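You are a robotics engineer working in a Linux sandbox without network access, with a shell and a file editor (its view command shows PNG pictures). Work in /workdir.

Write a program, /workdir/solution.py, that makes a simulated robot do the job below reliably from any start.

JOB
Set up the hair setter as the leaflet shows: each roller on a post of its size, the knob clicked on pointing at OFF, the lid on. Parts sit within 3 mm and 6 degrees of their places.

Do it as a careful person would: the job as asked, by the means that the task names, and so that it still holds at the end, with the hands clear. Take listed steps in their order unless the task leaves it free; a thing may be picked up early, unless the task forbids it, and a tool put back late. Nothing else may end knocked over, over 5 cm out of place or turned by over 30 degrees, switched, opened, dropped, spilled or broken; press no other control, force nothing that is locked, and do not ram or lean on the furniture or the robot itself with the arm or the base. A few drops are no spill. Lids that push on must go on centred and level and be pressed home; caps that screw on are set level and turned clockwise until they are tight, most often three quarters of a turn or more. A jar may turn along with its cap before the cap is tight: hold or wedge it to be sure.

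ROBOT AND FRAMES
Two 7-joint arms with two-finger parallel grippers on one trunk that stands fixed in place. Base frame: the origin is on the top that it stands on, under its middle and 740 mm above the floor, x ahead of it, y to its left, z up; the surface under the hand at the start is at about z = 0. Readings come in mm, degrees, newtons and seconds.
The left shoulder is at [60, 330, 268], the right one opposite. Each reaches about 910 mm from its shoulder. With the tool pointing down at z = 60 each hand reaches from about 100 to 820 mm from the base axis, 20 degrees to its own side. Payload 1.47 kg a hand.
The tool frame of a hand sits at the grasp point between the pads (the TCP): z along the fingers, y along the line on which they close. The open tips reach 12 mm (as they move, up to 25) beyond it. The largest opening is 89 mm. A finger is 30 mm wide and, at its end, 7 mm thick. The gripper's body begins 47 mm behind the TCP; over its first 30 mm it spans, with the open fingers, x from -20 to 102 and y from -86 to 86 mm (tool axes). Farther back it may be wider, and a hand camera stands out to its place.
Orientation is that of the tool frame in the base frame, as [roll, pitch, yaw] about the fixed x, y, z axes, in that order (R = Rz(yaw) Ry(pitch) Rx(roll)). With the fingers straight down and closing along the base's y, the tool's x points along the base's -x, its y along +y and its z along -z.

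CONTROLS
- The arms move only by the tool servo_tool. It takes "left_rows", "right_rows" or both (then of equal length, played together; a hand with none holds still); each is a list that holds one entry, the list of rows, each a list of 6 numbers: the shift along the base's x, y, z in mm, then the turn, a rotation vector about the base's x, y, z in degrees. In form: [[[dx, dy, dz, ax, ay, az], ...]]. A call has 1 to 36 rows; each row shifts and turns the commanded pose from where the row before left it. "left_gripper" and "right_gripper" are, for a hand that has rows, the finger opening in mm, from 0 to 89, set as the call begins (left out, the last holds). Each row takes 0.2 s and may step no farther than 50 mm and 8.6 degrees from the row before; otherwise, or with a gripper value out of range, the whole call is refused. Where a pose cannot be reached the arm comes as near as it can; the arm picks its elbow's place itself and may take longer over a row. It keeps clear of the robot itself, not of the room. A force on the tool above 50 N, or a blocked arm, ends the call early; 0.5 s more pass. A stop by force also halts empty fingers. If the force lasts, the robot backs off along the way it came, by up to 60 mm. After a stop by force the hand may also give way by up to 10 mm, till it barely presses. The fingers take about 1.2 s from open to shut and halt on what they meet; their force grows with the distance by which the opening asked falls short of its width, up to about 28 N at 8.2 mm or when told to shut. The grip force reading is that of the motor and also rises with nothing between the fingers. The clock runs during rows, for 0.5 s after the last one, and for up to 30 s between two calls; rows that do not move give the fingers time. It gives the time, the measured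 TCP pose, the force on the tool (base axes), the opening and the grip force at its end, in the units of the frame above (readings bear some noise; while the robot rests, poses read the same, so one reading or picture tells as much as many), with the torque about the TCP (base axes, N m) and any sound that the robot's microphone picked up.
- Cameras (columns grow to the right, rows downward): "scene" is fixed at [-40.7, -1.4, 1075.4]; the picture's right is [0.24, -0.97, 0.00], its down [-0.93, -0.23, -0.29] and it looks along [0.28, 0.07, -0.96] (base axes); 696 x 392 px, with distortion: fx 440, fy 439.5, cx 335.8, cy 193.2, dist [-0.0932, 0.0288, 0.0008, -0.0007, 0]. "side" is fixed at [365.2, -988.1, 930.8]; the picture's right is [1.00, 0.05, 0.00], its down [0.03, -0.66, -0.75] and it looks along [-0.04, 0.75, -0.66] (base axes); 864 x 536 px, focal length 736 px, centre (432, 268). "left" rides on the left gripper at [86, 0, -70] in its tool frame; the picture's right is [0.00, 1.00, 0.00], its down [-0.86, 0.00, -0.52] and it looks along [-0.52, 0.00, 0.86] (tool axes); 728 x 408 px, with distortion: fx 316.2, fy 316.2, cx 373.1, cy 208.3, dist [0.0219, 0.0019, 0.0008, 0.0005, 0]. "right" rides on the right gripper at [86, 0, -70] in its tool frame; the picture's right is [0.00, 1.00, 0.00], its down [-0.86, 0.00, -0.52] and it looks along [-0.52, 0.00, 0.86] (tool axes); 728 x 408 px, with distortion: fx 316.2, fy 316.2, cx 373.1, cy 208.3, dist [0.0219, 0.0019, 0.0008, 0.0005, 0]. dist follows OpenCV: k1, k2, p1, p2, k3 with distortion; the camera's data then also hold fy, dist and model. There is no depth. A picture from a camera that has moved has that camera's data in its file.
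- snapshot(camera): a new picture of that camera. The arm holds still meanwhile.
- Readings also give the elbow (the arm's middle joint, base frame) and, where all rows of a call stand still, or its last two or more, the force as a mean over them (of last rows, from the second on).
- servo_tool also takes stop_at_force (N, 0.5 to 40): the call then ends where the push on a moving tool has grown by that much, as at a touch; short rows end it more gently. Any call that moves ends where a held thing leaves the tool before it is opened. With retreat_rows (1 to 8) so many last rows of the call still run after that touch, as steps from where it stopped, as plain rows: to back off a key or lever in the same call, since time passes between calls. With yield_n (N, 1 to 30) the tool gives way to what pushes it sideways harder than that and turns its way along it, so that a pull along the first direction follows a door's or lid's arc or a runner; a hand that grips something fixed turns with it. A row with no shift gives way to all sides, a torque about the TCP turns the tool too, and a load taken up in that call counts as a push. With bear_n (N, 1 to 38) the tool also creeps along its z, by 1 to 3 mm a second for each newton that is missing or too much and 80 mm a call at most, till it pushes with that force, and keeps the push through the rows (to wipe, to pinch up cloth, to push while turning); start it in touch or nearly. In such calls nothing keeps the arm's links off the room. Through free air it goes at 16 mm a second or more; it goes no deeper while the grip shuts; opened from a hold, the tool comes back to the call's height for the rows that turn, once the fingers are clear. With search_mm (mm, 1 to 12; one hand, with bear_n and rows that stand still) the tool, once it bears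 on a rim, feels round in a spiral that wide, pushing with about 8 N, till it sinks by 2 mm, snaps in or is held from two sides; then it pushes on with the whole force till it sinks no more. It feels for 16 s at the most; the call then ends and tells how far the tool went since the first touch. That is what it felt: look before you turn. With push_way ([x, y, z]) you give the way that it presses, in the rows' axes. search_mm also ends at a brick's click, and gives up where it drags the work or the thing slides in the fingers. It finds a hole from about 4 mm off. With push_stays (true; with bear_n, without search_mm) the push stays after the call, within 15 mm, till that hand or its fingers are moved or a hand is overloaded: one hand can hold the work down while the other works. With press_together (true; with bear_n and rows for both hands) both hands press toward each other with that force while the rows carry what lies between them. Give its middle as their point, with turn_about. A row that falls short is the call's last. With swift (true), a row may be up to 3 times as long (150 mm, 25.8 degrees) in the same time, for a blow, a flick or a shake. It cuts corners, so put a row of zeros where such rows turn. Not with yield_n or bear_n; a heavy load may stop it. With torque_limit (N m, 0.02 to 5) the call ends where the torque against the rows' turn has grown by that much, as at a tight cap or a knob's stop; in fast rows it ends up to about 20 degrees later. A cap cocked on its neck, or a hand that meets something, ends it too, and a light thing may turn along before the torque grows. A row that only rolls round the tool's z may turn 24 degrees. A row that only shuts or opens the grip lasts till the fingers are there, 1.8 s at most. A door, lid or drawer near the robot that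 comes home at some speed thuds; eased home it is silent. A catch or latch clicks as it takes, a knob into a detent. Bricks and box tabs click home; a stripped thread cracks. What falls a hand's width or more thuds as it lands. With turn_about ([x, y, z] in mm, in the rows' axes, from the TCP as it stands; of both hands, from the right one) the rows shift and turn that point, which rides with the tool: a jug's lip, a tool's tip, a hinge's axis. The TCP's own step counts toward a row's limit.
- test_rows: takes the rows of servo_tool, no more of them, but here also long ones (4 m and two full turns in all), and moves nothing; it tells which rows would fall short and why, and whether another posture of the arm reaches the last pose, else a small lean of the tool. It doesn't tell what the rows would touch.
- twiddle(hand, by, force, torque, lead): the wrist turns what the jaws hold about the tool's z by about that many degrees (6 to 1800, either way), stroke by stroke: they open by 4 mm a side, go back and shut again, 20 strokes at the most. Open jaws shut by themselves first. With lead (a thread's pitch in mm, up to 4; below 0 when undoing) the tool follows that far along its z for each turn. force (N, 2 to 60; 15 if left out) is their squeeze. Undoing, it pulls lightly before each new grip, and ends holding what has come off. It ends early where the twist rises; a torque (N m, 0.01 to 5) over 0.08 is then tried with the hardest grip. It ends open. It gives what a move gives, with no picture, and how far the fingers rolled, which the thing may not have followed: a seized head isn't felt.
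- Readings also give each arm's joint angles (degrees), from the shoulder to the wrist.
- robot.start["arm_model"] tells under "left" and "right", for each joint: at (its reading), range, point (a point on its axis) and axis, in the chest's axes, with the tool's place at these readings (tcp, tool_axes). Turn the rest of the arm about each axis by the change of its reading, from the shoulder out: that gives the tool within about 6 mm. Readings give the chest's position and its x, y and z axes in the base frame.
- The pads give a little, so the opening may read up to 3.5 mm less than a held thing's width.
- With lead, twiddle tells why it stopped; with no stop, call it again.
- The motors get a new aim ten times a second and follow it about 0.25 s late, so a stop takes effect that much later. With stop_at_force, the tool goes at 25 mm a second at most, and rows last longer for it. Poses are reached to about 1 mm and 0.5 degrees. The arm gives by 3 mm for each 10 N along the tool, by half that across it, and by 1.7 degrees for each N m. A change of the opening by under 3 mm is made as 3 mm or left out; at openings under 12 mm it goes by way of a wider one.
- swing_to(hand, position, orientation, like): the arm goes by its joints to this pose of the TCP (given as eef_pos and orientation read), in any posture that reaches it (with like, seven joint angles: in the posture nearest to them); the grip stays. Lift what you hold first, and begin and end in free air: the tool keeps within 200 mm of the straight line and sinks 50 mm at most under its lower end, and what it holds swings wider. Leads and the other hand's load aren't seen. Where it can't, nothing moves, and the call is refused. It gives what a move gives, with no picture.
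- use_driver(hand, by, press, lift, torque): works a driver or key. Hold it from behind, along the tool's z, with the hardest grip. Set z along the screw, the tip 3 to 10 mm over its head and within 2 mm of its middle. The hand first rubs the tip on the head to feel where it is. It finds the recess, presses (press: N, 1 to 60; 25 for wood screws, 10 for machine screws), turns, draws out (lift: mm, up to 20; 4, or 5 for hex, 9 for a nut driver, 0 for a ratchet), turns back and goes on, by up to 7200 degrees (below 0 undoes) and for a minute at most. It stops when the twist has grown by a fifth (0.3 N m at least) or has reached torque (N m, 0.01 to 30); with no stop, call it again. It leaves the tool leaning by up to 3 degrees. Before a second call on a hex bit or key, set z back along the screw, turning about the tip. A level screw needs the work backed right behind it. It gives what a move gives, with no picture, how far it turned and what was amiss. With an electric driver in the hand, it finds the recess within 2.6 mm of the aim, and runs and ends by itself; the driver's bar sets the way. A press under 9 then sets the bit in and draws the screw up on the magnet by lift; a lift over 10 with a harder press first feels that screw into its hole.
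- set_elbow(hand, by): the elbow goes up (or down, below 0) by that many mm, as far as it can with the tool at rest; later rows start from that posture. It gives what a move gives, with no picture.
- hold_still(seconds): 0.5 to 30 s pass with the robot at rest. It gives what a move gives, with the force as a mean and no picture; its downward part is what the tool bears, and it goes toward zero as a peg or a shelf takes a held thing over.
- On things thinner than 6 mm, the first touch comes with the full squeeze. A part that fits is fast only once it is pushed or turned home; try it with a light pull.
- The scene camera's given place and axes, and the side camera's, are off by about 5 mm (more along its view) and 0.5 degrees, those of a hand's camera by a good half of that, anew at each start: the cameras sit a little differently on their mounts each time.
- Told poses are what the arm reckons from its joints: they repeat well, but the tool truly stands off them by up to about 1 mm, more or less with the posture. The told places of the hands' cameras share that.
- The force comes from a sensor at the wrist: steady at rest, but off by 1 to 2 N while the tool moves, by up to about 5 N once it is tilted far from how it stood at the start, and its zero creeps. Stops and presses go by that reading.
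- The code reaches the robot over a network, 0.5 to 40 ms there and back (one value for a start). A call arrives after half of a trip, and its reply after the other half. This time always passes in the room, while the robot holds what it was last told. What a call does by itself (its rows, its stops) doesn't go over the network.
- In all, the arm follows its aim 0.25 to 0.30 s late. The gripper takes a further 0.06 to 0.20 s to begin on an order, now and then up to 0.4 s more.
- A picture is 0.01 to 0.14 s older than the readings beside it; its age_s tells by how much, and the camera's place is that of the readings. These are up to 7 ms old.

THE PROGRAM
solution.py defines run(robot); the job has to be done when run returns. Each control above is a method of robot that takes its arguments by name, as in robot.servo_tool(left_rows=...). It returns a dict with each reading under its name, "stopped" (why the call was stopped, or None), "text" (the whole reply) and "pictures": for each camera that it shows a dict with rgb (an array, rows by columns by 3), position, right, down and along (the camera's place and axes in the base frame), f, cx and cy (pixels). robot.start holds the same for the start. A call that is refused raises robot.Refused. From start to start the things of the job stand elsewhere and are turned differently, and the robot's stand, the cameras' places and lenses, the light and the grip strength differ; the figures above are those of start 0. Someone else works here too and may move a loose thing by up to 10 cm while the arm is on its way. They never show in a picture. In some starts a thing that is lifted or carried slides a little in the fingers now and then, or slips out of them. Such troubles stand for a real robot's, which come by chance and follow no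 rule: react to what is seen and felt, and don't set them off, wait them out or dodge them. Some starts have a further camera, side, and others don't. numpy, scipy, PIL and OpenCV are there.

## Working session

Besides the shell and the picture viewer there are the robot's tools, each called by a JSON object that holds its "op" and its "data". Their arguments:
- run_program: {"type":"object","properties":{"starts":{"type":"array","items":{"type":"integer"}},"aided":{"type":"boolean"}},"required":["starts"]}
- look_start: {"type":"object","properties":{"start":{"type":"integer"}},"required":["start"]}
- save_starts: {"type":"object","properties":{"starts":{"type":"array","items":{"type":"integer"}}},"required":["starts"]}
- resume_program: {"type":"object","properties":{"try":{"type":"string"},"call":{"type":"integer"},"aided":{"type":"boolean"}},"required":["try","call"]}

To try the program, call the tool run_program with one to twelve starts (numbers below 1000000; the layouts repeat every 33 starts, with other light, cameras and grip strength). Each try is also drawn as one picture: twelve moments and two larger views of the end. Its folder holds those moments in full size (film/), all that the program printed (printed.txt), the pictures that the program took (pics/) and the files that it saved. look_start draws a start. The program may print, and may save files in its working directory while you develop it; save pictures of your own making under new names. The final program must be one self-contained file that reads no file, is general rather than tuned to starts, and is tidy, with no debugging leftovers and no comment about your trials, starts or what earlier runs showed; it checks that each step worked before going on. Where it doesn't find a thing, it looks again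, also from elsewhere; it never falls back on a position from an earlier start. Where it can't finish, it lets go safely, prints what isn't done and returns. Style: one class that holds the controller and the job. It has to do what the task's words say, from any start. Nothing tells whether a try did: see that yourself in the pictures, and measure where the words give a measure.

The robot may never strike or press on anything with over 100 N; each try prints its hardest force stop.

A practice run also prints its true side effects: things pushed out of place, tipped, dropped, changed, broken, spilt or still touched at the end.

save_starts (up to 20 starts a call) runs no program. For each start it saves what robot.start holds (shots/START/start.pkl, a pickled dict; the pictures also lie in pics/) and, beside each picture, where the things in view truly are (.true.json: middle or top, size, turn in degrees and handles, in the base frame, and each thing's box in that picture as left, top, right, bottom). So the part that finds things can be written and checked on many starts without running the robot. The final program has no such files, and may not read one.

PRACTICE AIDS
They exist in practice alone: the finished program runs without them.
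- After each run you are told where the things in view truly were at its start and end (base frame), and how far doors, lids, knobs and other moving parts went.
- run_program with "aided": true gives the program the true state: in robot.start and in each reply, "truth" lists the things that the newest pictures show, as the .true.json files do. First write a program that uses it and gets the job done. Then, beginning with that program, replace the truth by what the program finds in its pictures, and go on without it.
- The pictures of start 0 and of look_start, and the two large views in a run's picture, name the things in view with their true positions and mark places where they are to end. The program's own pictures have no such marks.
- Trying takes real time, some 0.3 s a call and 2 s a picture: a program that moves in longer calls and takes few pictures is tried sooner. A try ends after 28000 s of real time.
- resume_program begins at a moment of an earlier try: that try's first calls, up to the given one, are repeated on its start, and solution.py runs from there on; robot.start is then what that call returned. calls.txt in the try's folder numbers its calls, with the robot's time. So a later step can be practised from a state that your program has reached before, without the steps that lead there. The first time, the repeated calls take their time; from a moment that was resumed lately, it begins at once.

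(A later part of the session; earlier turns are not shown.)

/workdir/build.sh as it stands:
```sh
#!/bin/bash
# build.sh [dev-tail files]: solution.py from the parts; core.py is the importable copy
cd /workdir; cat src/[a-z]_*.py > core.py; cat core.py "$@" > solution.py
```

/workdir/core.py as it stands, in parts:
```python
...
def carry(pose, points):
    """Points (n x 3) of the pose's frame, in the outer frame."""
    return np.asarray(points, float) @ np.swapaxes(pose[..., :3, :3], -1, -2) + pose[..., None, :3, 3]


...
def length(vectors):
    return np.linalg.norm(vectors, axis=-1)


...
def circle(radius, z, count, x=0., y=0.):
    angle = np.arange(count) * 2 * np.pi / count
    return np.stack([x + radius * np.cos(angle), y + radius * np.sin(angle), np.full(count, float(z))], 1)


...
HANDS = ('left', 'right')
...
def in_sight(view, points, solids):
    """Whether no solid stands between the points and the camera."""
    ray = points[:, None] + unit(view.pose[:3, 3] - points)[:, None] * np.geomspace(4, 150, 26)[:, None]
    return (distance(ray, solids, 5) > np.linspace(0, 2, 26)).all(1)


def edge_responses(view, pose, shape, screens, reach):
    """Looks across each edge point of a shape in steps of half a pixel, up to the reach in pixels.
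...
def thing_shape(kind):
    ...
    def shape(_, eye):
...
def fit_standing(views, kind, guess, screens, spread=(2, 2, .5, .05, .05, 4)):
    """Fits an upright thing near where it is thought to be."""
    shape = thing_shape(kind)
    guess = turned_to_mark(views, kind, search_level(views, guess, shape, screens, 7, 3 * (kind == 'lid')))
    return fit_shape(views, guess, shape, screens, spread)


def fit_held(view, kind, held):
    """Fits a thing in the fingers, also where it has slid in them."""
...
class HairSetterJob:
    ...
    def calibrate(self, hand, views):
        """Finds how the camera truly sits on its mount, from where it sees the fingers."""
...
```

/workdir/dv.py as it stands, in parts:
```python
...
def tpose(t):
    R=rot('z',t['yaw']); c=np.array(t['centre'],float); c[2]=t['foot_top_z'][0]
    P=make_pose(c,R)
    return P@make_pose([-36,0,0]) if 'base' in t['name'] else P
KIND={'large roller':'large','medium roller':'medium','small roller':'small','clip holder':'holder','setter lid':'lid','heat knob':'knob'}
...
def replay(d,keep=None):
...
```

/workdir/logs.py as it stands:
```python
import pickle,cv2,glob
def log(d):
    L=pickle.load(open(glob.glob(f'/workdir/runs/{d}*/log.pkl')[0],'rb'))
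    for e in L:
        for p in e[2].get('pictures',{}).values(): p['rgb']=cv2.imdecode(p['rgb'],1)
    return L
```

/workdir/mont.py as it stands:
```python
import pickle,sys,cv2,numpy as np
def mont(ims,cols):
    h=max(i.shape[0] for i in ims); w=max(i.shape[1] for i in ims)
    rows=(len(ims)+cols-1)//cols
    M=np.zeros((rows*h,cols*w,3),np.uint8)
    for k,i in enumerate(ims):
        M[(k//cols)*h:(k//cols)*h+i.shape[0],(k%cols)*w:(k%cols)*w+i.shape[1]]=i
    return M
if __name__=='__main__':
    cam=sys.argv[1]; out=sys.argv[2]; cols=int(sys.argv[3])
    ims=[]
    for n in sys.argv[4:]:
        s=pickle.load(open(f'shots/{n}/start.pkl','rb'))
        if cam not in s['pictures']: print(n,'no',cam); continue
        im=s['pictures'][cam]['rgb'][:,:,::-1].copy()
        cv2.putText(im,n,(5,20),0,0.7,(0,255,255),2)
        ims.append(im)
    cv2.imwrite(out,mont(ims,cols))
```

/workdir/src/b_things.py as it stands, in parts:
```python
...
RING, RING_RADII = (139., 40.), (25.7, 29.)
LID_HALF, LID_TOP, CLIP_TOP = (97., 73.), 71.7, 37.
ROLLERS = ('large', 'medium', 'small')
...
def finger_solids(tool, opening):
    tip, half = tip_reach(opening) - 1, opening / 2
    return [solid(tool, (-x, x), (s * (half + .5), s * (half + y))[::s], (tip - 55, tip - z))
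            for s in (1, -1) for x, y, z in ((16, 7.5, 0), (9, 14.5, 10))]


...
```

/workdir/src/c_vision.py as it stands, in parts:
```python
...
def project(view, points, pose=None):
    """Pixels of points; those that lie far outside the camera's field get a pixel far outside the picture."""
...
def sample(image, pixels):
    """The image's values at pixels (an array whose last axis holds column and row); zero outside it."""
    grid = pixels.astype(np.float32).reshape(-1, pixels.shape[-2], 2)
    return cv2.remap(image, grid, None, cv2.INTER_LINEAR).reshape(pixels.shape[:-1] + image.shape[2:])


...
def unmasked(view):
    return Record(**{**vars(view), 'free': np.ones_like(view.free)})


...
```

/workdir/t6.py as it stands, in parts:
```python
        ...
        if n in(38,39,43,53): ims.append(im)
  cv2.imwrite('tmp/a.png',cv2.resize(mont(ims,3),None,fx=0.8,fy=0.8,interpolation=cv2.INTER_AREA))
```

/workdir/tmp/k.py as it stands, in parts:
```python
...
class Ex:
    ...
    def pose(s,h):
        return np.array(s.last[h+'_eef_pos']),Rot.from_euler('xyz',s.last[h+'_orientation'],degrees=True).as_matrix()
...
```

```bash
cd /workdir && sed -i 's/71.7, 37\./71.7, 40./' src/b_things.py && ./build.sh && cat >> dv.py <<'E'
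def resid(v,pose,shape,screens,z=4,box=(130,170),gain=1.6):
    e=shape(v,carry(np.linalg.inv(pose),[v.pose[:3,3]])[0]); P=carry(pose,e[:,:3]); ok=in_sight(v,P,screens)&(sample(v.free,project(v,P))>.99); e=e[ok]; uv=project(v,P[ok])
    c=((uv.min(0)+uv.max(0))/2-np.array(box)/2).astype(int).clip(0,[728-box[0],408-box[1]])
    im=cv2.resize(np.clip(v.rgb[c[1]:c[1]+box[1],c[0]:c[0]+box[0],::-1]*gain,0,255).astype(np.uint8),None,fx=z,fy=z,interpolation=cv2.INTER_CUBIC)
    d,_=edge_responses(unmasked(v),pose,lambda *a:e,[],3)
    for p,r in zip(uv,d):
        o=(r.argmax()-6)/2; col=(255,255,255) if r.max()<.15 else (0,255,0) if abs(o)<1 else (0,0,255) if o>0 else (255,100,0)
        cv2.circle(im,tuple(((p-c+.5)*z*16-8).astype(int)),24,col,-1,cv2.LINE_AA,4)
    return im
E
cat > tmp/v.py <<'E'
import sys; sys.path.insert(0,'.')
from dv import *; from truth import *
ids=[17,108,152,219]
L,W,j=replay('009_start41',[i+k for i in ids for k in(2,5,7,12)]); 
for k,h in enumerate(HANDS): j.calibrate(h,W[2*k:2*k+2])
for v in W[4:]: v.pose=v.pose@j.mounts[v.camera]
W={v.i:v for v in W}; ims=[[],[]]
def near(v,kind): return min([tpose(x) for x in v.truth if KIND.get(x['name'])==kind],key=lambda T:length((T-v.tool)[:2,3]))
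for i,kind in zip(ids,'large medium small knob'.split()):
    f=fit_standing([W[i+2]],kind,near(W[i+2],kind),[]); held=np.linalg.inv(W[i+5].tool)@f.pose
    for n,k in enumerate((7,12)):
        v=W[i+k]; f=fit_held(v,kind,held); ims[n].append(resid(unmasked(v),f.pose,thing_shape(kind),finger_solids(v.tool,v.opening),3,(120,160)))
cv2.imwrite('tmp/a.png',mont(ims[0]+ims[1],4))
E
python tmp/v.py
```

```text
(no output)
```

View /workdir/tmp/a.png

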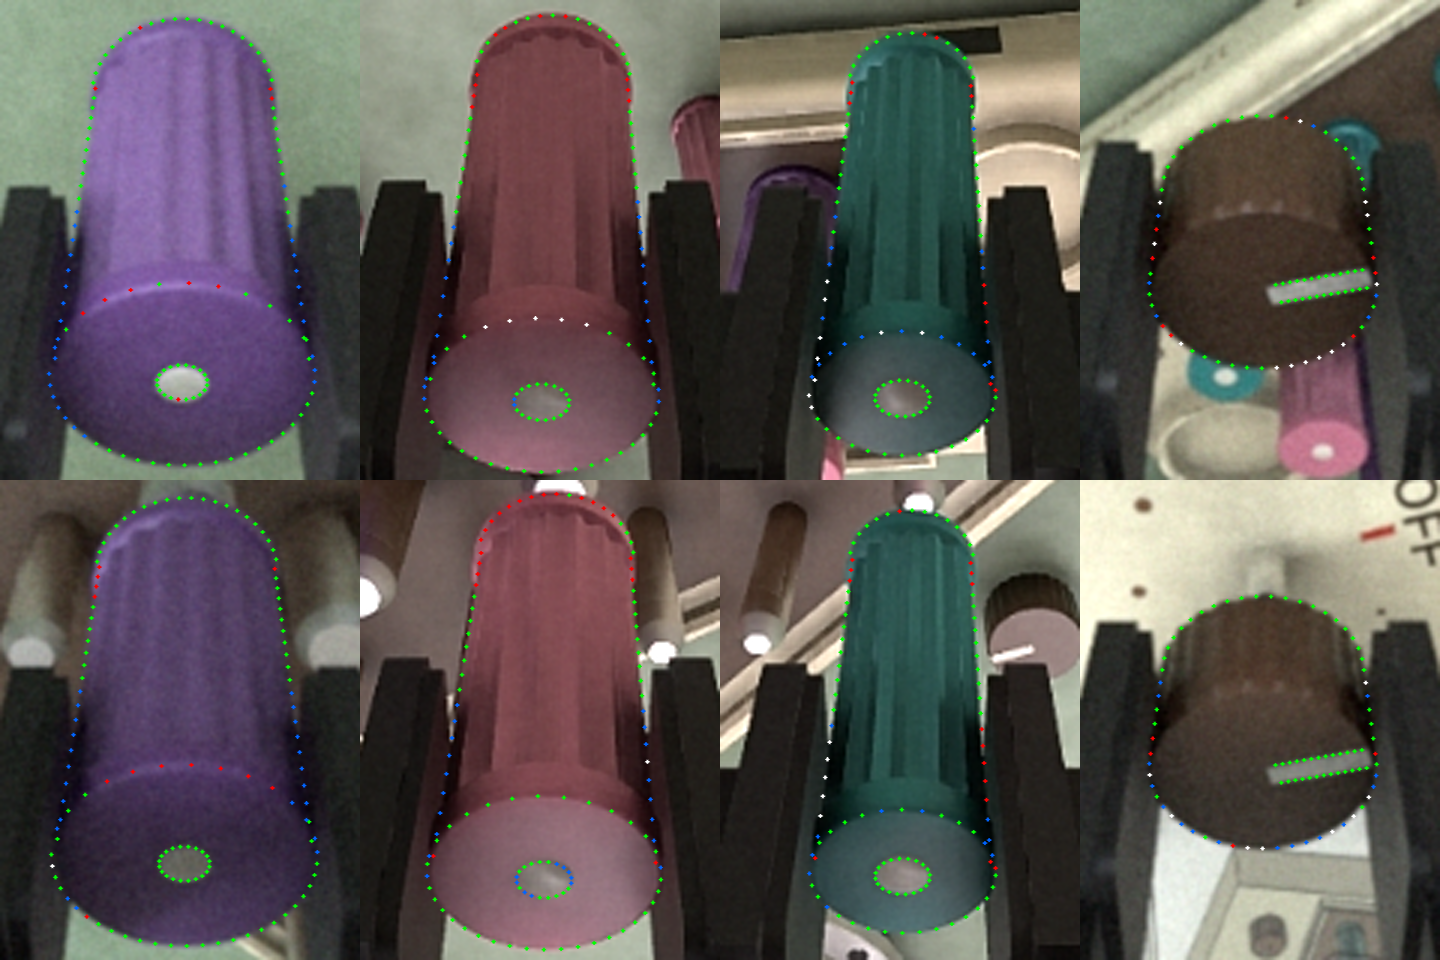

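```bash
cd /workdir && ls && cat build.sh && cat src/a_geom.py && cat src/b_things.py
```

```text
build.sh
bundle.py
cal_tail.py
cam0.py
core.py
dv.py
ex2_tail.py
ex_tail.py
fake.py
kin0.py
lib0.py
logs.py
mont.py
mp.py
pics
plotlay.py
rec.py
runs
shots
solution.py
src
start0
t1.py
t2.py
t3.py
t4.py
t5.py
t6.py
t7.py
tmp
truth.py
zero.py
#!/bin/bash
# build.sh [dev-tail files]: solution.py from the parts; core.py is the importable copy
cd /workdir; cat src/[a-z]_*.py > core.py; cat core.py "$@" > solution.py
"""Sets up the hair setter in the leaflet's order: large, medium and small rollers, knob, clip holder, lid.

Lengths are in mm and angles in degrees. A pose is a 4 x 4 matrix. A thing's frame lies in the middle of its
underside, with z up along its axis. The setter's frame lies on the table under the middle of its hot plate, with x
toward the knob's end and y toward the large posts.
"""
from itertools import product
from types import SimpleNamespace as Record

import cv2
import numpy as np
from scipy.spatial.transform import Rotation

# ---------------------------------------------------------------- geometry

UP = np.array([0., 0, 1])


def rot(axis, degrees):
    """Rotation matrices about 'x', 'y' or 'z'."""
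    angle = np.radians(np.asarray(degrees, float))
    i, j = {'x': (1, 2), 'y': (2, 0), 'z': (0, 1)}[axis]
    m = np.broadcast_to(np.eye(3), angle.shape + (3, 3)).copy()
    m[..., i, i] = m[..., j, j] = np.cos(angle)
    m[..., j, i] = np.sin(angle)
    m[..., i, j] = -np.sin(angle)
    return m


def make_pose(place=(0, 0, 0), axes=np.eye(3)):
    place = np.asarray(place, float)
    pose = np.zeros(np.broadcast_shapes(place.shape[:-1], axes.shape[:-2]) + (4, 4))
    pose[..., :3, :3], pose[..., :3, 3], pose[..., 3, 3] = axes, place, 1
    return pose


def shifted(pose, by):
    return make_pose(by) @ pose


def nudged(pose, step):
    """The pose after a shift and a turn (six numbers) in its own axes."""
    return pose @ make_pose(step[:3], Rotation.from_rotvec(step[3:], degrees=True).as_matrix())


def carry(pose, points):
    """Points (n x 3) of the pose's frame, in the outer frame."""
    return np.asarray(points, float) @ np.swapaxes(pose[..., :3, :3], -1, -2) + pose[..., None, :3, 3]


def step_between(start, goal):
    """Shift and rotation vector, in the outer axes, that lead from one pose to another."""
    turn = Rotation.from_matrix(goal[..., :3, :3] @ np.swapaxes(start[..., :3, :3], -1, -2))
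    return np.concatenate([goal[..., :3, 3] - start[..., :3, 3], turn.as_rotvec(degrees=True)], -1)


def length(vectors):
    return np.linalg.norm(vectors, axis=-1)


def unit(vectors):
    return vectors / np.maximum(length(vectors), 1e-9)[..., None]


def wrap(degrees, period=360):
    return (degrees + period / 2) % period - period / 2


def yaw_of(pose):
    return np.degrees(np.arctan2(pose[1, 0], pose[0, 0]))


def lean_of(pose):
    return np.degrees(np.arccos(np.clip(pose[2, 2], -1, 1)))


def circle(radius, z, count, x=0., y=0.):
    angle = np.arange(count) * 2 * np.pi / count
    return np.stack([x + radius * np.cos(angle), y + radius * np.sin(angle), np.full(count, float(z))], 1)


def solid(pose, x, y, z, radius=0.):
    """An upright prism in the pose's frame: the box with these ranges, widened all round by the radius."""
    low, high = np.array([np.broadcast_to(v, 2) for v in (x, y, z)], float).T
    return Record(pose=pose @ make_pose((low + high) / 2), half=(high - low) / 2, radius=radius)


def distance(points, solids, limit=90.):
    """Signed distance from each point to the nearest solid, up to the limit."""
    flat = points.reshape(-1, 3)
    nearest = np.full(len(flat), limit)
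    low, high = flat.min(0) - limit, flat.max(0) + limit
    for body in solids:
        axes, middle = body.pose[:3, :3], body.pose[:3, 3]
        extent = np.abs(axes) @ (body.half + [body.radius, body.radius, 0])
        if (middle + extent < low).any() or (middle - extent > high).any():
            continue
        x, y, z = (np.abs((flat - middle) @ axes) - body.half).T
        side = np.hypot(np.maximum(x, 0), np.maximum(y, 0)) + np.minimum(np.maximum(x, y), 0) - body.radius
        whole = np.hypot(np.maximum(side, 0), np.maximum(z, 0)) + np.minimum(np.maximum(side, z), 0)
        nearest = np.minimum(nearest, whole)
    return nearest.reshape(points.shape[:-1])


# ---------------------------------------------------------------- the robot's build

HANDS = ('left', 'right')
SIDE = {'left': 1, 'right': -1}
JOINT_LOW = np.array([-175., -116, -175, -3, -175, -95, -175])
JOINT_HIGH = np.array([175., 118, 175, 181, 175, 178, 175])
LINKS = np.array([[0, 0, 0], [0, 0, 0], [0, 0, 293], [52.5, 0, 0], [-77.5, 0, 342.5], [0, 0, 0], [-76, 0, 97]])
FLANGE_TO_TOOL = make_pose([0, 0, 149.85], rot('z', 180))
DOWN = rot('x', 180)

# Spheres round the right arm (the left is its mirror image): link, x, y, z, radius.
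ARM_SPHERES = np.array([
    (0, 0, 0, -60, 50), (0, 0, 0, 0, 55), (0, 0, 70, 0, 56),
    (1, 0, 72, 55, 54), (1, 0, 70, 112, 56), (1, 0, 10, 108, 52), (1, 0, 0, 165, 48),
    (2, 0, 0, -80, 48), (2, 25, 12, -35, 52), (2, 52, 20, 0, 50), (2, 52, -25, 0, 48), (2, 52, -68, 0, 50),
    (3, -40, -75, 38, 44), (3, -77, -62, 78, 50), (3, -77, -5, 85, 52), (3, -77, 0, 135, 48), (3, -77, 0, 180, 48),
    (4, 0, -35, -125, 42), (4, 0, -62, -80, 36), (4, 0, -60, -35, 38), (4, 0, -50, 0, 44),
    (5, 0, 10, 0, 48), (5, -38, 0, 10, 48), (5, -76, 0, -10, 46), (5, -76, 0, 35, 44), (5, -76, 0, 80, 46)], float)
ARM_LINK = ARM_SPHERES[:, 0].astype(int)

# What stands fixed: the arms' columns with their feet, and the mast with its foot, bracket and head.
TRUNK = [solid(np.eye(4), 60, y, z, radius) for y in (330, -330) for z, radius in (((0, 12), 64), ((0, 230), 48))] + [
    solid(np.eye(4), -10, 0, (0, 50), 48), solid(np.eye(4), (-120, 73), (-27, 27), (84, 105)),
    solid(np.eye(4), -8, 0, (0, 90), 38), solid(make_pose([-4, 0, 104], rot('y', -11)), 0, 0, (0, 660), 20),
    solid(np.eye(4), (-210, -60), (-110, 110), (670, 870))]


def shoulder(hand):
    return np.array([60., 330 * SIDE[hand], 268])


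def joint_signs(hand):
    """Turns readings into angles about +z and +y of each link, and back."""
    return np.where(np.arange(7) % 2, 1., -SIDE[hand])


def link_poses(hand, joints):
    """Poses of the seven links and of the tool."""
    joints = np.asarray(joints, float)
    pose, poses = make_pose(shoulder(hand)), []
    for k in range(7):
        pose = pose @ make_pose(LINKS[k], rot('zy'[k % 2], joints[..., k]))
        poses.append(pose)
    return np.stack(poses + [pose @ FLANGE_TO_TOOL], -3)


def postures(hand, tool):
    """Elbow-up joint angles that reach a tool pose, and how far each swings the elbow aside, the least first."""
    upper, fore = LINKS[2] + LINKS[3], LINKS[4]
    q7 = np.arange(-170., 171)
    link6 = tool @ np.linalg.inv(make_pose(LINKS[6], rot('z', q7)) @ FLANGE_TO_TOOL)
    wrist = link6[:, :3, 3] - shoulder(hand)
    bend = (length(wrist) ** 2 - upper @ upper - fore @ fore) / (2 * length(upper) * length(fore))
    q4 = np.degrees(np.arccos(np.clip(bend, -.99, .99)) + np.arctan2(upper[0], upper[2]) - np.arctan2(fore[0], fore[2]))
    elbow_turn = rot('y', q4)
    span = unit(upper + elbow_turn @ fore)
    hinge = np.broadcast_to([0., 1, 0], span.shape)
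    triangle = np.stack([span, hinge, np.cross(span, hinge)], -1)
    forearm = np.einsum('nij,ni->nj', triangle, elbow_turn[:, :, 2])
    # The arm's triangle turns about the line from shoulder to wrist till the forearm is square to the wrist's hinge.
    line, wrist_hinge = unit(wrist), link6[:, :3, 1]
    along = (wrist_hinge * line).sum(1)
    across = wrist_hinge - along[:, None] * line
    cos = -forearm[:, 0] * along / (forearm[:, 2] * np.maximum(length(across), 1e-9))
    sideways = np.cross(line, unit(across))
    sin = np.sqrt(np.clip(1 - cos ** 2, 0, 1)) * np.sign(sideways[:, 2])
    outward = cos[:, None] * unit(across) + sin[:, None] * sideways
    link3 = np.stack([line, np.cross(outward, line), outward], -1) @ triangle.transpose(0, 2, 1)
    rest = (link3 @ elbow_turn).transpose(0, 2, 1) @ link6[:, :3, :3]
    way = np.where(link3[:, 2, 0] < 0, 1, -1)
    q1, q2, q3, q5, q6 = np.degrees([
        np.arctan2(way * link3[:, 1, 2], way * link3[:, 0, 2]), way * np.arccos(np.clip(link3[:, 2, 2], -1, 1)),
        np.arctan2(way * link3[:, 2, 1], -way * link3[:, 2, 0]), np.arctan2(-rest[:, 0, 1], rest[:, 1, 1]),
        np.arctan2(-rest[:, 2, 0], rest[:, 2, 2])])
    joints = np.stack([q1, q2, q3, q4, q5, q6, q7], 1)
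    aside = np.degrees(np.arccos(np.clip(outward[:, 2] / np.maximum(length(line[:, :2]), 1e-9), -1, 1)))
    good = (np.abs(bend) < .97) & (np.abs(cos) < 1) & (aside < 65) & (np.abs(q5) < 110) & (q6 > 12) & in_range(joints)
    kept = []
    for k in sorted(np.flatnonzero(good), key=lambda k: aside[k]):
        if all(abs(q7[k] - q7[other]) > 11 for other in kept):
            kept.append(k)
    return joints[kept[:9]], aside[kept[:9]]


def in_range(joints, margin=4):
    return ((joints > JOINT_LOW + margin) & (joints < JOINT_HIGH - margin)).all(-1)


def follow(hand, joints, tools):
    """The postures that lead from each of these postures along the tool poses, and whether they keep up."""
    trail, kept_up = [], True
    for tool in tools:
        for _ in range(3):
            links = link_poses(hand, joints)
            axes = np.stack([links[:, k, :3, 2 - k % 2] for k in range(7)], 1)
            lever = links[:, 7:, :3, 3] - links[:, :7, :3, 3]
            jacobian = np.concatenate([np.radians(np.cross(axes, lever)), axes], -1)
            error = step_between(links[:, 7], tool)
            gram = jacobian.transpose(0, 2, 1) @ jacobian + 1e-3 * np.eye(6)
            joints = joints + (jacobian @ np.linalg.solve(gram, error[..., None]))[..., 0]
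        kept_up = kept_up & (length(error) < .5) & in_range(joints, 2.5) & (joints[:, 3] > 35)
        trail.append(joints)
    return np.stack(trail, 1), kept_up


def tip_reach(opening):
    """How far the finger tips stand out beyond the TCP."""
    return np.sqrt(55 ** 2 - (opening / 2 - 9) ** 2) - 30


def hand_spheres(opening):
    """Spheres (x, y, z, radius) round the fingers, the gripper's body and the camera, in the tool's frame."""
    tip, half = tip_reach(opening), opening / 2
    finger = [(x, half + 3.5, tip - z, 4) for x in (-11.5, -4, 4, 11.5) for z in (4, 11, 19, 28, 38)]
    finger += [(x, half + 9, tip - z, 5.5) for x in (-5, 5) for z in (16, 24, 33, 44)]
    finger += [(0, half + y, tip - z, radius) for y, z, radius in ((8, 52, 15), (24, 62, 13), (38, 73, 13))]
    body = [(x, y, -62, 20) for x in (-6, 16) for y in (-35, -12, 12, 35)]
    body += [(3, y, z, 44) for y in (-16, 16) for z in (-97, -135)]
    body += [(-43, 0, -101, 30), (92, 0, -82, 25), (58, 0, -108, 16)]
    return np.array(finger + [(x, -y, z, radius) for x, y, z, radius in finger] + body)


def arm_spheres(hand, links):
    """Middles of the spheres round an arm whose links have these poses."""
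    local = ARM_SPHERES[:, None, 1:4] * [1, -SIDE[hand], 1]
    return carry(links[..., ARM_LINK, :, :], local)[..., 0, :]


def gap_between(middles, radii, other_middles, other_radii):
    """The least gap between two sets of spheres."""
    gaps = length(middles[..., :, None, :] - other_middles[..., None, :, :]) - radii[:, None] - other_radii
    return gaps.min((-1, -2))


# ---------------------------------------------------------------- the hair setter's build

DECK, RIM, RING_TOP, SHAFT_TOP, POST_TOP = 42., 49., 51., 54., 92.
BODY_LOW, BODY_HIGH, ROUNDING = (-103.5, -86., 3.), (178.5, 86., DECK), 8.
PLATE_HALF, RIM_HALF, WALL = (91.9, 67.9), (99.6, 75.7), 2.4
POST_COLUMNS = (-69., -23., 23., 69.)
SHAFT, DIAL_RADIUS = (139., -40.), 23.
RING, RING_RADII = (139., 40.), (25.7, 29.)
LID_HALF, LID_TOP, CLIP_TOP = (97., 73.), 71.7, 40.
ROLLERS = ('large', 'medium', 'small')
ORDER = ROLLERS + ('knob', 'holder', 'lid')

# radius and height: of the round part that is gripped; depth: how far the finger tips go below its top;
# seat, entry: heights of its underside when it is home, and where it first meets its place;
# period: the turn after which it looks the same (a roller does after any).
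PARTS = {
    'large': Record(count=4, colour='purple', radius=16., height=62., depth=20, seat=DECK, entry=POST_TOP,
                    period=1, row=44., post=9.5, post_flat=7.2),
    'medium': Record(count=4, colour='pink', radius=13., height=62., depth=20, seat=DECK, entry=POST_TOP,
                     period=1, row=-3., post=7., post_flat=4.9),
    'small': Record(count=4, colour='teal', radius=10.5, height=62., depth=20, seat=DECK, entry=POST_TOP,
                    period=1, row=-45., post=5., post_flat=2.6),
    'knob': Record(count=1, colour='brown', radius=15., height=18., depth=13, seat=DECK + 2, entry=SHAFT_TOP,
                   period=360),
    'holder': Record(count=1, colour='yellow', radius=25., height=42., depth=20, seat=DECK, entry=RING_TOP, period=180),
    'lid': Record(count=1, colour='brown', radius=14., height=95., depth=18, seat=DECK, entry=RIM, period=180)}


def places(kind):
    """Where things of this kind belong, in the setter's frame. The knob's x axis is its pointer."""
    part = PARTS[kind]
    if kind in ROLLERS:
        return [make_pose([x, part.row, part.seat]) for x in POST_COLUMNS]
    middle = {'knob': SHAFT, 'holder': RING, 'lid': (0, 0)}[kind]
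    return [make_pose([*middle, part.seat], rot('z', 90 if kind == 'knob' else 0))]


def setter_solids(pose):
    x, y = RIM_HALF
    solids = [solid(pose, (-96, 173), (-78, 78), (0, DECK), 8), solid(pose, *SHAFT, (0, SHAFT_TOP), 3)]
    solids += [solid(pose, (s * x, s * (x + 3))[::s], (-y - 3, y + 3), (0, RIM)) for s in (1, -1)]
    solids += [solid(pose, (-x, x), (s * y, s * (y + 3))[::s], (0, RIM)) for s in (1, -1)]
    return solids + [solid(pose, column, PARTS[kind].row, (0, POST_TOP - 1), PARTS[kind].post)
                     for kind in ROLLERS for column in POST_COLUMNS]


def thing_solids(thing):
    part = PARTS[thing.kind]
    solids = [solid(thing.pose, 0, 0, (0, part.height), part.radius)]
    if thing.kind == 'lid':
        solids.append(solid(thing.pose, (-LID_HALF[0], LID_HALF[0]), (-LID_HALF[1], LID_HALF[1]), (0, LID_TOP)))
    return solids


def finger_solids(tool, opening):
    tip, half = tip_reach(opening) - 1, opening / 2
    return [solid(tool, (-x, x), (s * (half + .5), s * (half + y))[::s], (tip - 55, tip - z))
            for s in (1, -1) for x, y, z in ((16, 7.5, 0), (9, 14.5, 10))]


def thing_outline(kind):
    part = PARTS[kind]
    if kind == 'lid':
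        return np.concatenate([rectangle(*LID_HALF, z, 16, 0)[0] for z in (0, LID_TOP / 2, LID_TOP)])
    return np.concatenate([circle(part.radius, z, 10) for z in (0, part.height / 2, part.height)])


def rectangle(half_x, half_y, z, spacing, inset=3):
    """Points along a rectangle's sides, and their outward normals."""
    points, normals = [], []
    for turn, (out, along) in zip((0, 90, 180, 270), ((half_x, half_y), (half_y, half_x)) * 2):
        run = np.linspace(inset - along, along - inset, int(2 * along / spacing) + 1)
        points.append(np.stack([np.full_like(run, out), run, np.full_like(run, z)], 1) @ rot('z', turn).T)
        normals.append(np.tile(rot('z', turn)[:, 0], (len(run), 1)))
    return np.concatenate(points), np.concatenate(normals)


def leaflet_solids(pose):
    """The leaflet's frame lies in the middle of its lower edge, with x toward its back."""
    return [solid(pose @ make_pose([-8, 0, 0], rot('y', 29)), (0, 50), (-222, 222), (0, 318)),
            solid(pose, (120, 200), (-222, 222), (0, 220))]
```

```bash
cd /workdir && cat src/c_vision.py
```

```text
# ---------------------------------------------------------------- pictures

# Hues as log(red / green) and log(blue / green), less those of the table top.
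HUES = {'purple': (.40, .62), 'pink': (.54, .30), 'teal': (-.55, .15), 'yellow': (.24, -.32), 'brown': (.33, -.01)}
MAP_X, MAP_Y = (-100, 900), (-1050, 1050)


def make_view(camera, picture):
    """A picture with its camera's data. Its layers are the two hues and the log of the brightness."""
    axes = Rotation.from_matrix(np.array([picture[k] for k in ('right', 'down', 'along')], float).T).as_matrix()
    red, green, blue = cv2.split(np.log(cv2.GaussianBlur(picture['rgb'].astype(np.float32), (0, 0), .6) + 4))
    lens = np.array([[picture['f'], 0, picture['cx']], [0, picture.get('fy', picture['f']), picture['cy']], [0, 0, 1]])
    return Record(camera=camera, pose=make_pose(picture['position'], axes), lens=lens, rgb=picture['rgb'],
                  distortion=np.array(picture.get('dist', np.zeros(5)), float),
                  layers=cv2.merge([red - green, blue - green, (red + green + blue) / 3]),
                  free=np.ones(red.shape, np.float32))


def project(view, points, pose=None):
    """Pixels of points; those that lie far outside the camera's field get a pixel far outside the picture."""
    pose = view.pose if pose is None else pose
    local = (points - pose[:3, 3]) @ pose[:3, :3]
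    x, y = np.moveaxis(local[..., :2] / np.maximum(local[..., 2:], 1e-3), -1, 0)
    k1, k2, p1, p2, k3 = view.distortion
    r = np.minimum(x * x + y * y, 4)
    gain = 1 + r * (k1 + r * (k2 + r * k3))
    bent = np.stack([x * gain + 2 * p1 * x * y + p2 * (r + 2 * x * x),
                     y * gain + 2 * p2 * x * y + p1 * (r + 2 * y * y)], -1)
    return np.where(r[..., None] < 4, bent * view.lens.diagonal()[:2] + view.lens[:2, 2], -9999)


def sample(image, pixels):
    """The image's values at pixels (an array whose last axis holds column and row); zero outside it."""
    grid = pixels.astype(np.float32).reshape(-1, pixels.shape[-2], 2)
    return cv2.remap(image, grid, None, cv2.INTER_LINEAR).reshape(pixels.shape[:-1] + image.shape[2:])


def hide(view, points):
    """Marks what the points' hull covers as not to be trusted."""
    pixels = project(view, points)
    pixels = pixels[pixels[:, 0] > -9999].round().astype(np.int32)
    if len(pixels) > 2:
        cv2.fillConvexPoly(view.free, cv2.convexHull(pixels), 0)


def hide_spheres(view, middles, radii):
    for middle, radius in zip(middles, radii):
        sight = middle - view.pose[:3, 3]
        if length(sight) > 1.3 * radius:
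            first = unit(np.cross(sight, view.pose[:3, 0]))
            ring = circle(radius / np.sqrt(1 - (radius / length(sight)) ** 2), 0, 16)
            hide(view, middle + ring @ np.array([first, np.cross(unit(sight), first), UP]))


def without(view, solids, margin):
    """A copy of the view in which the solids, grown by the margin, are hidden."""
    view = Record(**{**vars(view), 'free': view.free.copy()})
    for body in solids:
        corners = np.array(list(product((-1, 1), np.linspace(-1, 1, 5), np.linspace(-1, 1, 9))))
        hide(view, carry(body.pose, (corners[:, None] * (body.half + margin * UP)
                                     + circle(body.radius + margin, 0, 12)).reshape(-1, 3)))
    return view


def unmasked(view):
    return Record(**{**vars(view), 'free': np.ones_like(view.free)})


def ramp(value, low, high):
    return np.clip((value - low) / (high - low), 0, 1).astype(np.float32)


def table_tone(view):
    """The layers' values on the table top: the commonest hue between the arms."""
    pixels = project(view, ground((60, 460), (-390, 390), 8, 0))
    tones = sample(cv2.blur(view.layers, (3, 3)), pixels)[sample(view.free, pixels) > .99]
    if len(tones) < 300:
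        return None
    alike = length(tones[::20, None, :2] - tones[:, :2]) < .03
    return np.median(tones[alike[alike.sum(1).argmax()]], 0)


def sort_colours(view, tone):
    """Sets, for each colour, how much each pixel looks like it (0 to 1)."""
    smooth = cv2.GaussianBlur(view.layers, (0, 0), 1)
    table = (length(smooth[..., :2] - tone[:2]) < .045) & (view.free > 0)
    if table.mean() > .04:
        tone = np.median(smooth[table], 0)
    view.layers = view.layers - tone.astype(np.float32)
    hue, light = view.layers[..., :2], view.layers[..., 2]
    green = np.exp(light - hue.sum(-1) / 3)
    red, blue = green * np.exp(np.moveaxis(hue, -1, 0))
    view.channels = cv2.merge([red - green, blue - green, (red + green + blue) / 3])
    view.colours = {}
    for name, typical in HUES.items():
        way = unit(np.array(typical))
        along, off = hue @ way, np.abs(hue @ [-way[1], way[0]])
        view.colours[name] = ramp(along / np.hypot(*typical), .4, .65) * ramp(np.arctan2(off, along), .36, .2)
    view.colours['brown'] *= ramp(light, .3, .05)
    soft = smooth[..., :2] - tone[:2]
    view.colours['table'] = ramp(length(soft), .15, .1) * ramp(soft[..., 0], .085, .05)
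    view.colours['tint'] = ramp(length(soft - (.08, .035)), .075, .05) * ramp(light, .4, .25)
    view.colours['dull'] = ramp(hue[..., 0], .1, .17) * ramp(np.abs(hue[..., 1] - .03), .2, .13)
    view.colours['cream'] = ramp(length(soft - (.15, .03)), .09, .05) * ramp(light, -.2, .1)
    view.colours['white'] = ramp(length(soft - (.13, .11)), .09, .05) * ramp(light, -.1, .2)


def ground(xs, ys, cell, z):
    """A level grid of points."""
    x, y = np.meshgrid(np.arange(*xs, cell), np.arange(*ys, cell), indexing='ij')
    return np.stack([x, y, np.full(x.shape, float(z))], -1)


def colour_map(views, points, colours):
    """How much of each colour the views show at these points, and how many views show them."""
    total, seen = 0, 0
    for view in views:
        pixels = project(view, points)
        free = sample(view.free, pixels)
        total = total + np.stack([sample(view.colours[name], pixels) * free for name in colours])
        seen = seen + free
    return total / np.maximum(seen, 1e-3), seen


def best_match(views, z, colours, pattern, reach, yaws, cell=5):
    """The level pose at which a pattern of weights for the colours fits best, and how well (1 is perfect)."""
    points = ground(MAP_X, MAP_Y, cell, z)
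    maps, _ = colour_map(views, points, colours)
    patch = ground((-reach, reach + 1), (-reach, reach + 1), cell, 0)
    best, best_score = None, -np.inf
    for yaw in yaws:
        x, y, _ = np.moveaxis(patch @ rot('z', yaw), -1, 0)
        weights = np.array(pattern(x, y), np.float32)
        score = sum(cv2.filter2D(layer, -1, weight, borderType=cv2.BORDER_CONSTANT)
                    for layer, weight in zip(maps, weights)) / weights.max(0).sum()
        if score.max() > best_score:
            at = np.unravel_index(score.argmax(), score.shape)
            best, best_score = make_pose(points[at] * [1, 1, 0], rot('z', yaw)), score.max()
    return best, best_score


def find_setter(views):
    def pattern(x, y):
        plate = (np.abs(x) < PLATE_HALF[0]) & (np.abs(y) < PLATE_HALF[1])
        body = (np.abs(x - 38) < 141) & (np.abs(y) < 85)
        around = (np.abs(x - 38) < 156) & (np.abs(y) < 100) & ~body
        deck = body & ~plate
        return 1. * plate - deck, 1. * deck - .5 * plate - .5 * around, .5 * around - body
    return best_match(views, DECK, ('brown', 'cream', 'table'), pattern, 220, np.arange(0, 360, 3))


def find_leaflet(views):
    def pattern(x, y):
        sheet = (x > 0) & (x < 25) & (np.abs(y) < 210)
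        around = (x > -25) & (x < 15) & (np.abs(y) < 245) & ~sheet
        return 1. * sheet - around, .5 * around - sheet
    return best_match(views, 0, ('white', 'table'), pattern, 250, np.arange(-40, 41, 1.5))


def find_table(views):
    """The table top as a solid."""
    points = ground(MAP_X, MAP_Y, 5, 0)
    shown = np.max([colour_map([view], points, ('table',))[0][0] for view in views], 0)
    top = cv2.morphologyEx((cv2.blur(shown, (3, 3)) > .7).astype(np.uint8), cv2.MORPH_OPEN, np.ones((5, 5)))
    _, labels, stats, _ = cv2.connectedComponentsWithStats(top)
    cells = points[(labels > 0) & (stats[labels, cv2.CC_STAT_AREA] > 2000)]
    boxes = [(np.percentile(cells @ rot('z', yaw), (.2, 99.8), axis=0), yaw) for yaw in np.arange(-25, 25, .5)]
    box, yaw = min(boxes, key=lambda entry: np.ptp(entry[0][:, 0]) * np.ptp(entry[0][:, 1]))
    return solid(make_pose(axes=rot('z', yaw)), box[:, 0], box[:, 1], (-50, 0))


def find_standing(views, kind, table, count):
    """The likeliest places of upright things of a kind on the table, each with a score (1 is perfect)."""
    if not count:
        return []
    part, cell = PARTS[kind], 4
    colour = 'dull' if part.colour == 'brown' else part.colour
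    heights = np.linspace(LID_TOP + 4 if kind == 'lid' else 4, part.height - 2, 4)
    (own, bare, tint), seen = (np.mean(layers, 0) for layers in zip(*[
        colour_map(views, ground(MAP_X, MAP_Y, cell, z), (colour, 'table', 'tint')) for z in heights]))
    far = length(ground((-68, 69), (-68, 69), cell, 0))

    def mean(layer, inner, outer):
        weights = ramp(far, inner - 3, inner) * ramp(far, outer + 2, outer - 2)
        return cv2.filter2D(layer, -1, weights / weights.sum())
    score = mean(own - bare, 0, part.radius) - .7 * mean(own, part.radius + 8, part.radius + 16)
    if kind == 'lid':
        score = .7 * score + .5 * mean(tint, 25, 66)
    points = ground(MAP_X, MAP_Y, cell, 0)
    score[(distance(points - [0, 0, 25], [table]) > -5) | (seen < .5)] = -1
    found = []
    for _ in range(count):
        at = np.unravel_index(score.argmax(), score.shape)
        found.append((make_pose(points[at]), score[at]))
        score[length(points - points[at]) < 2 * part.radius + 4] = -1
    return found
```

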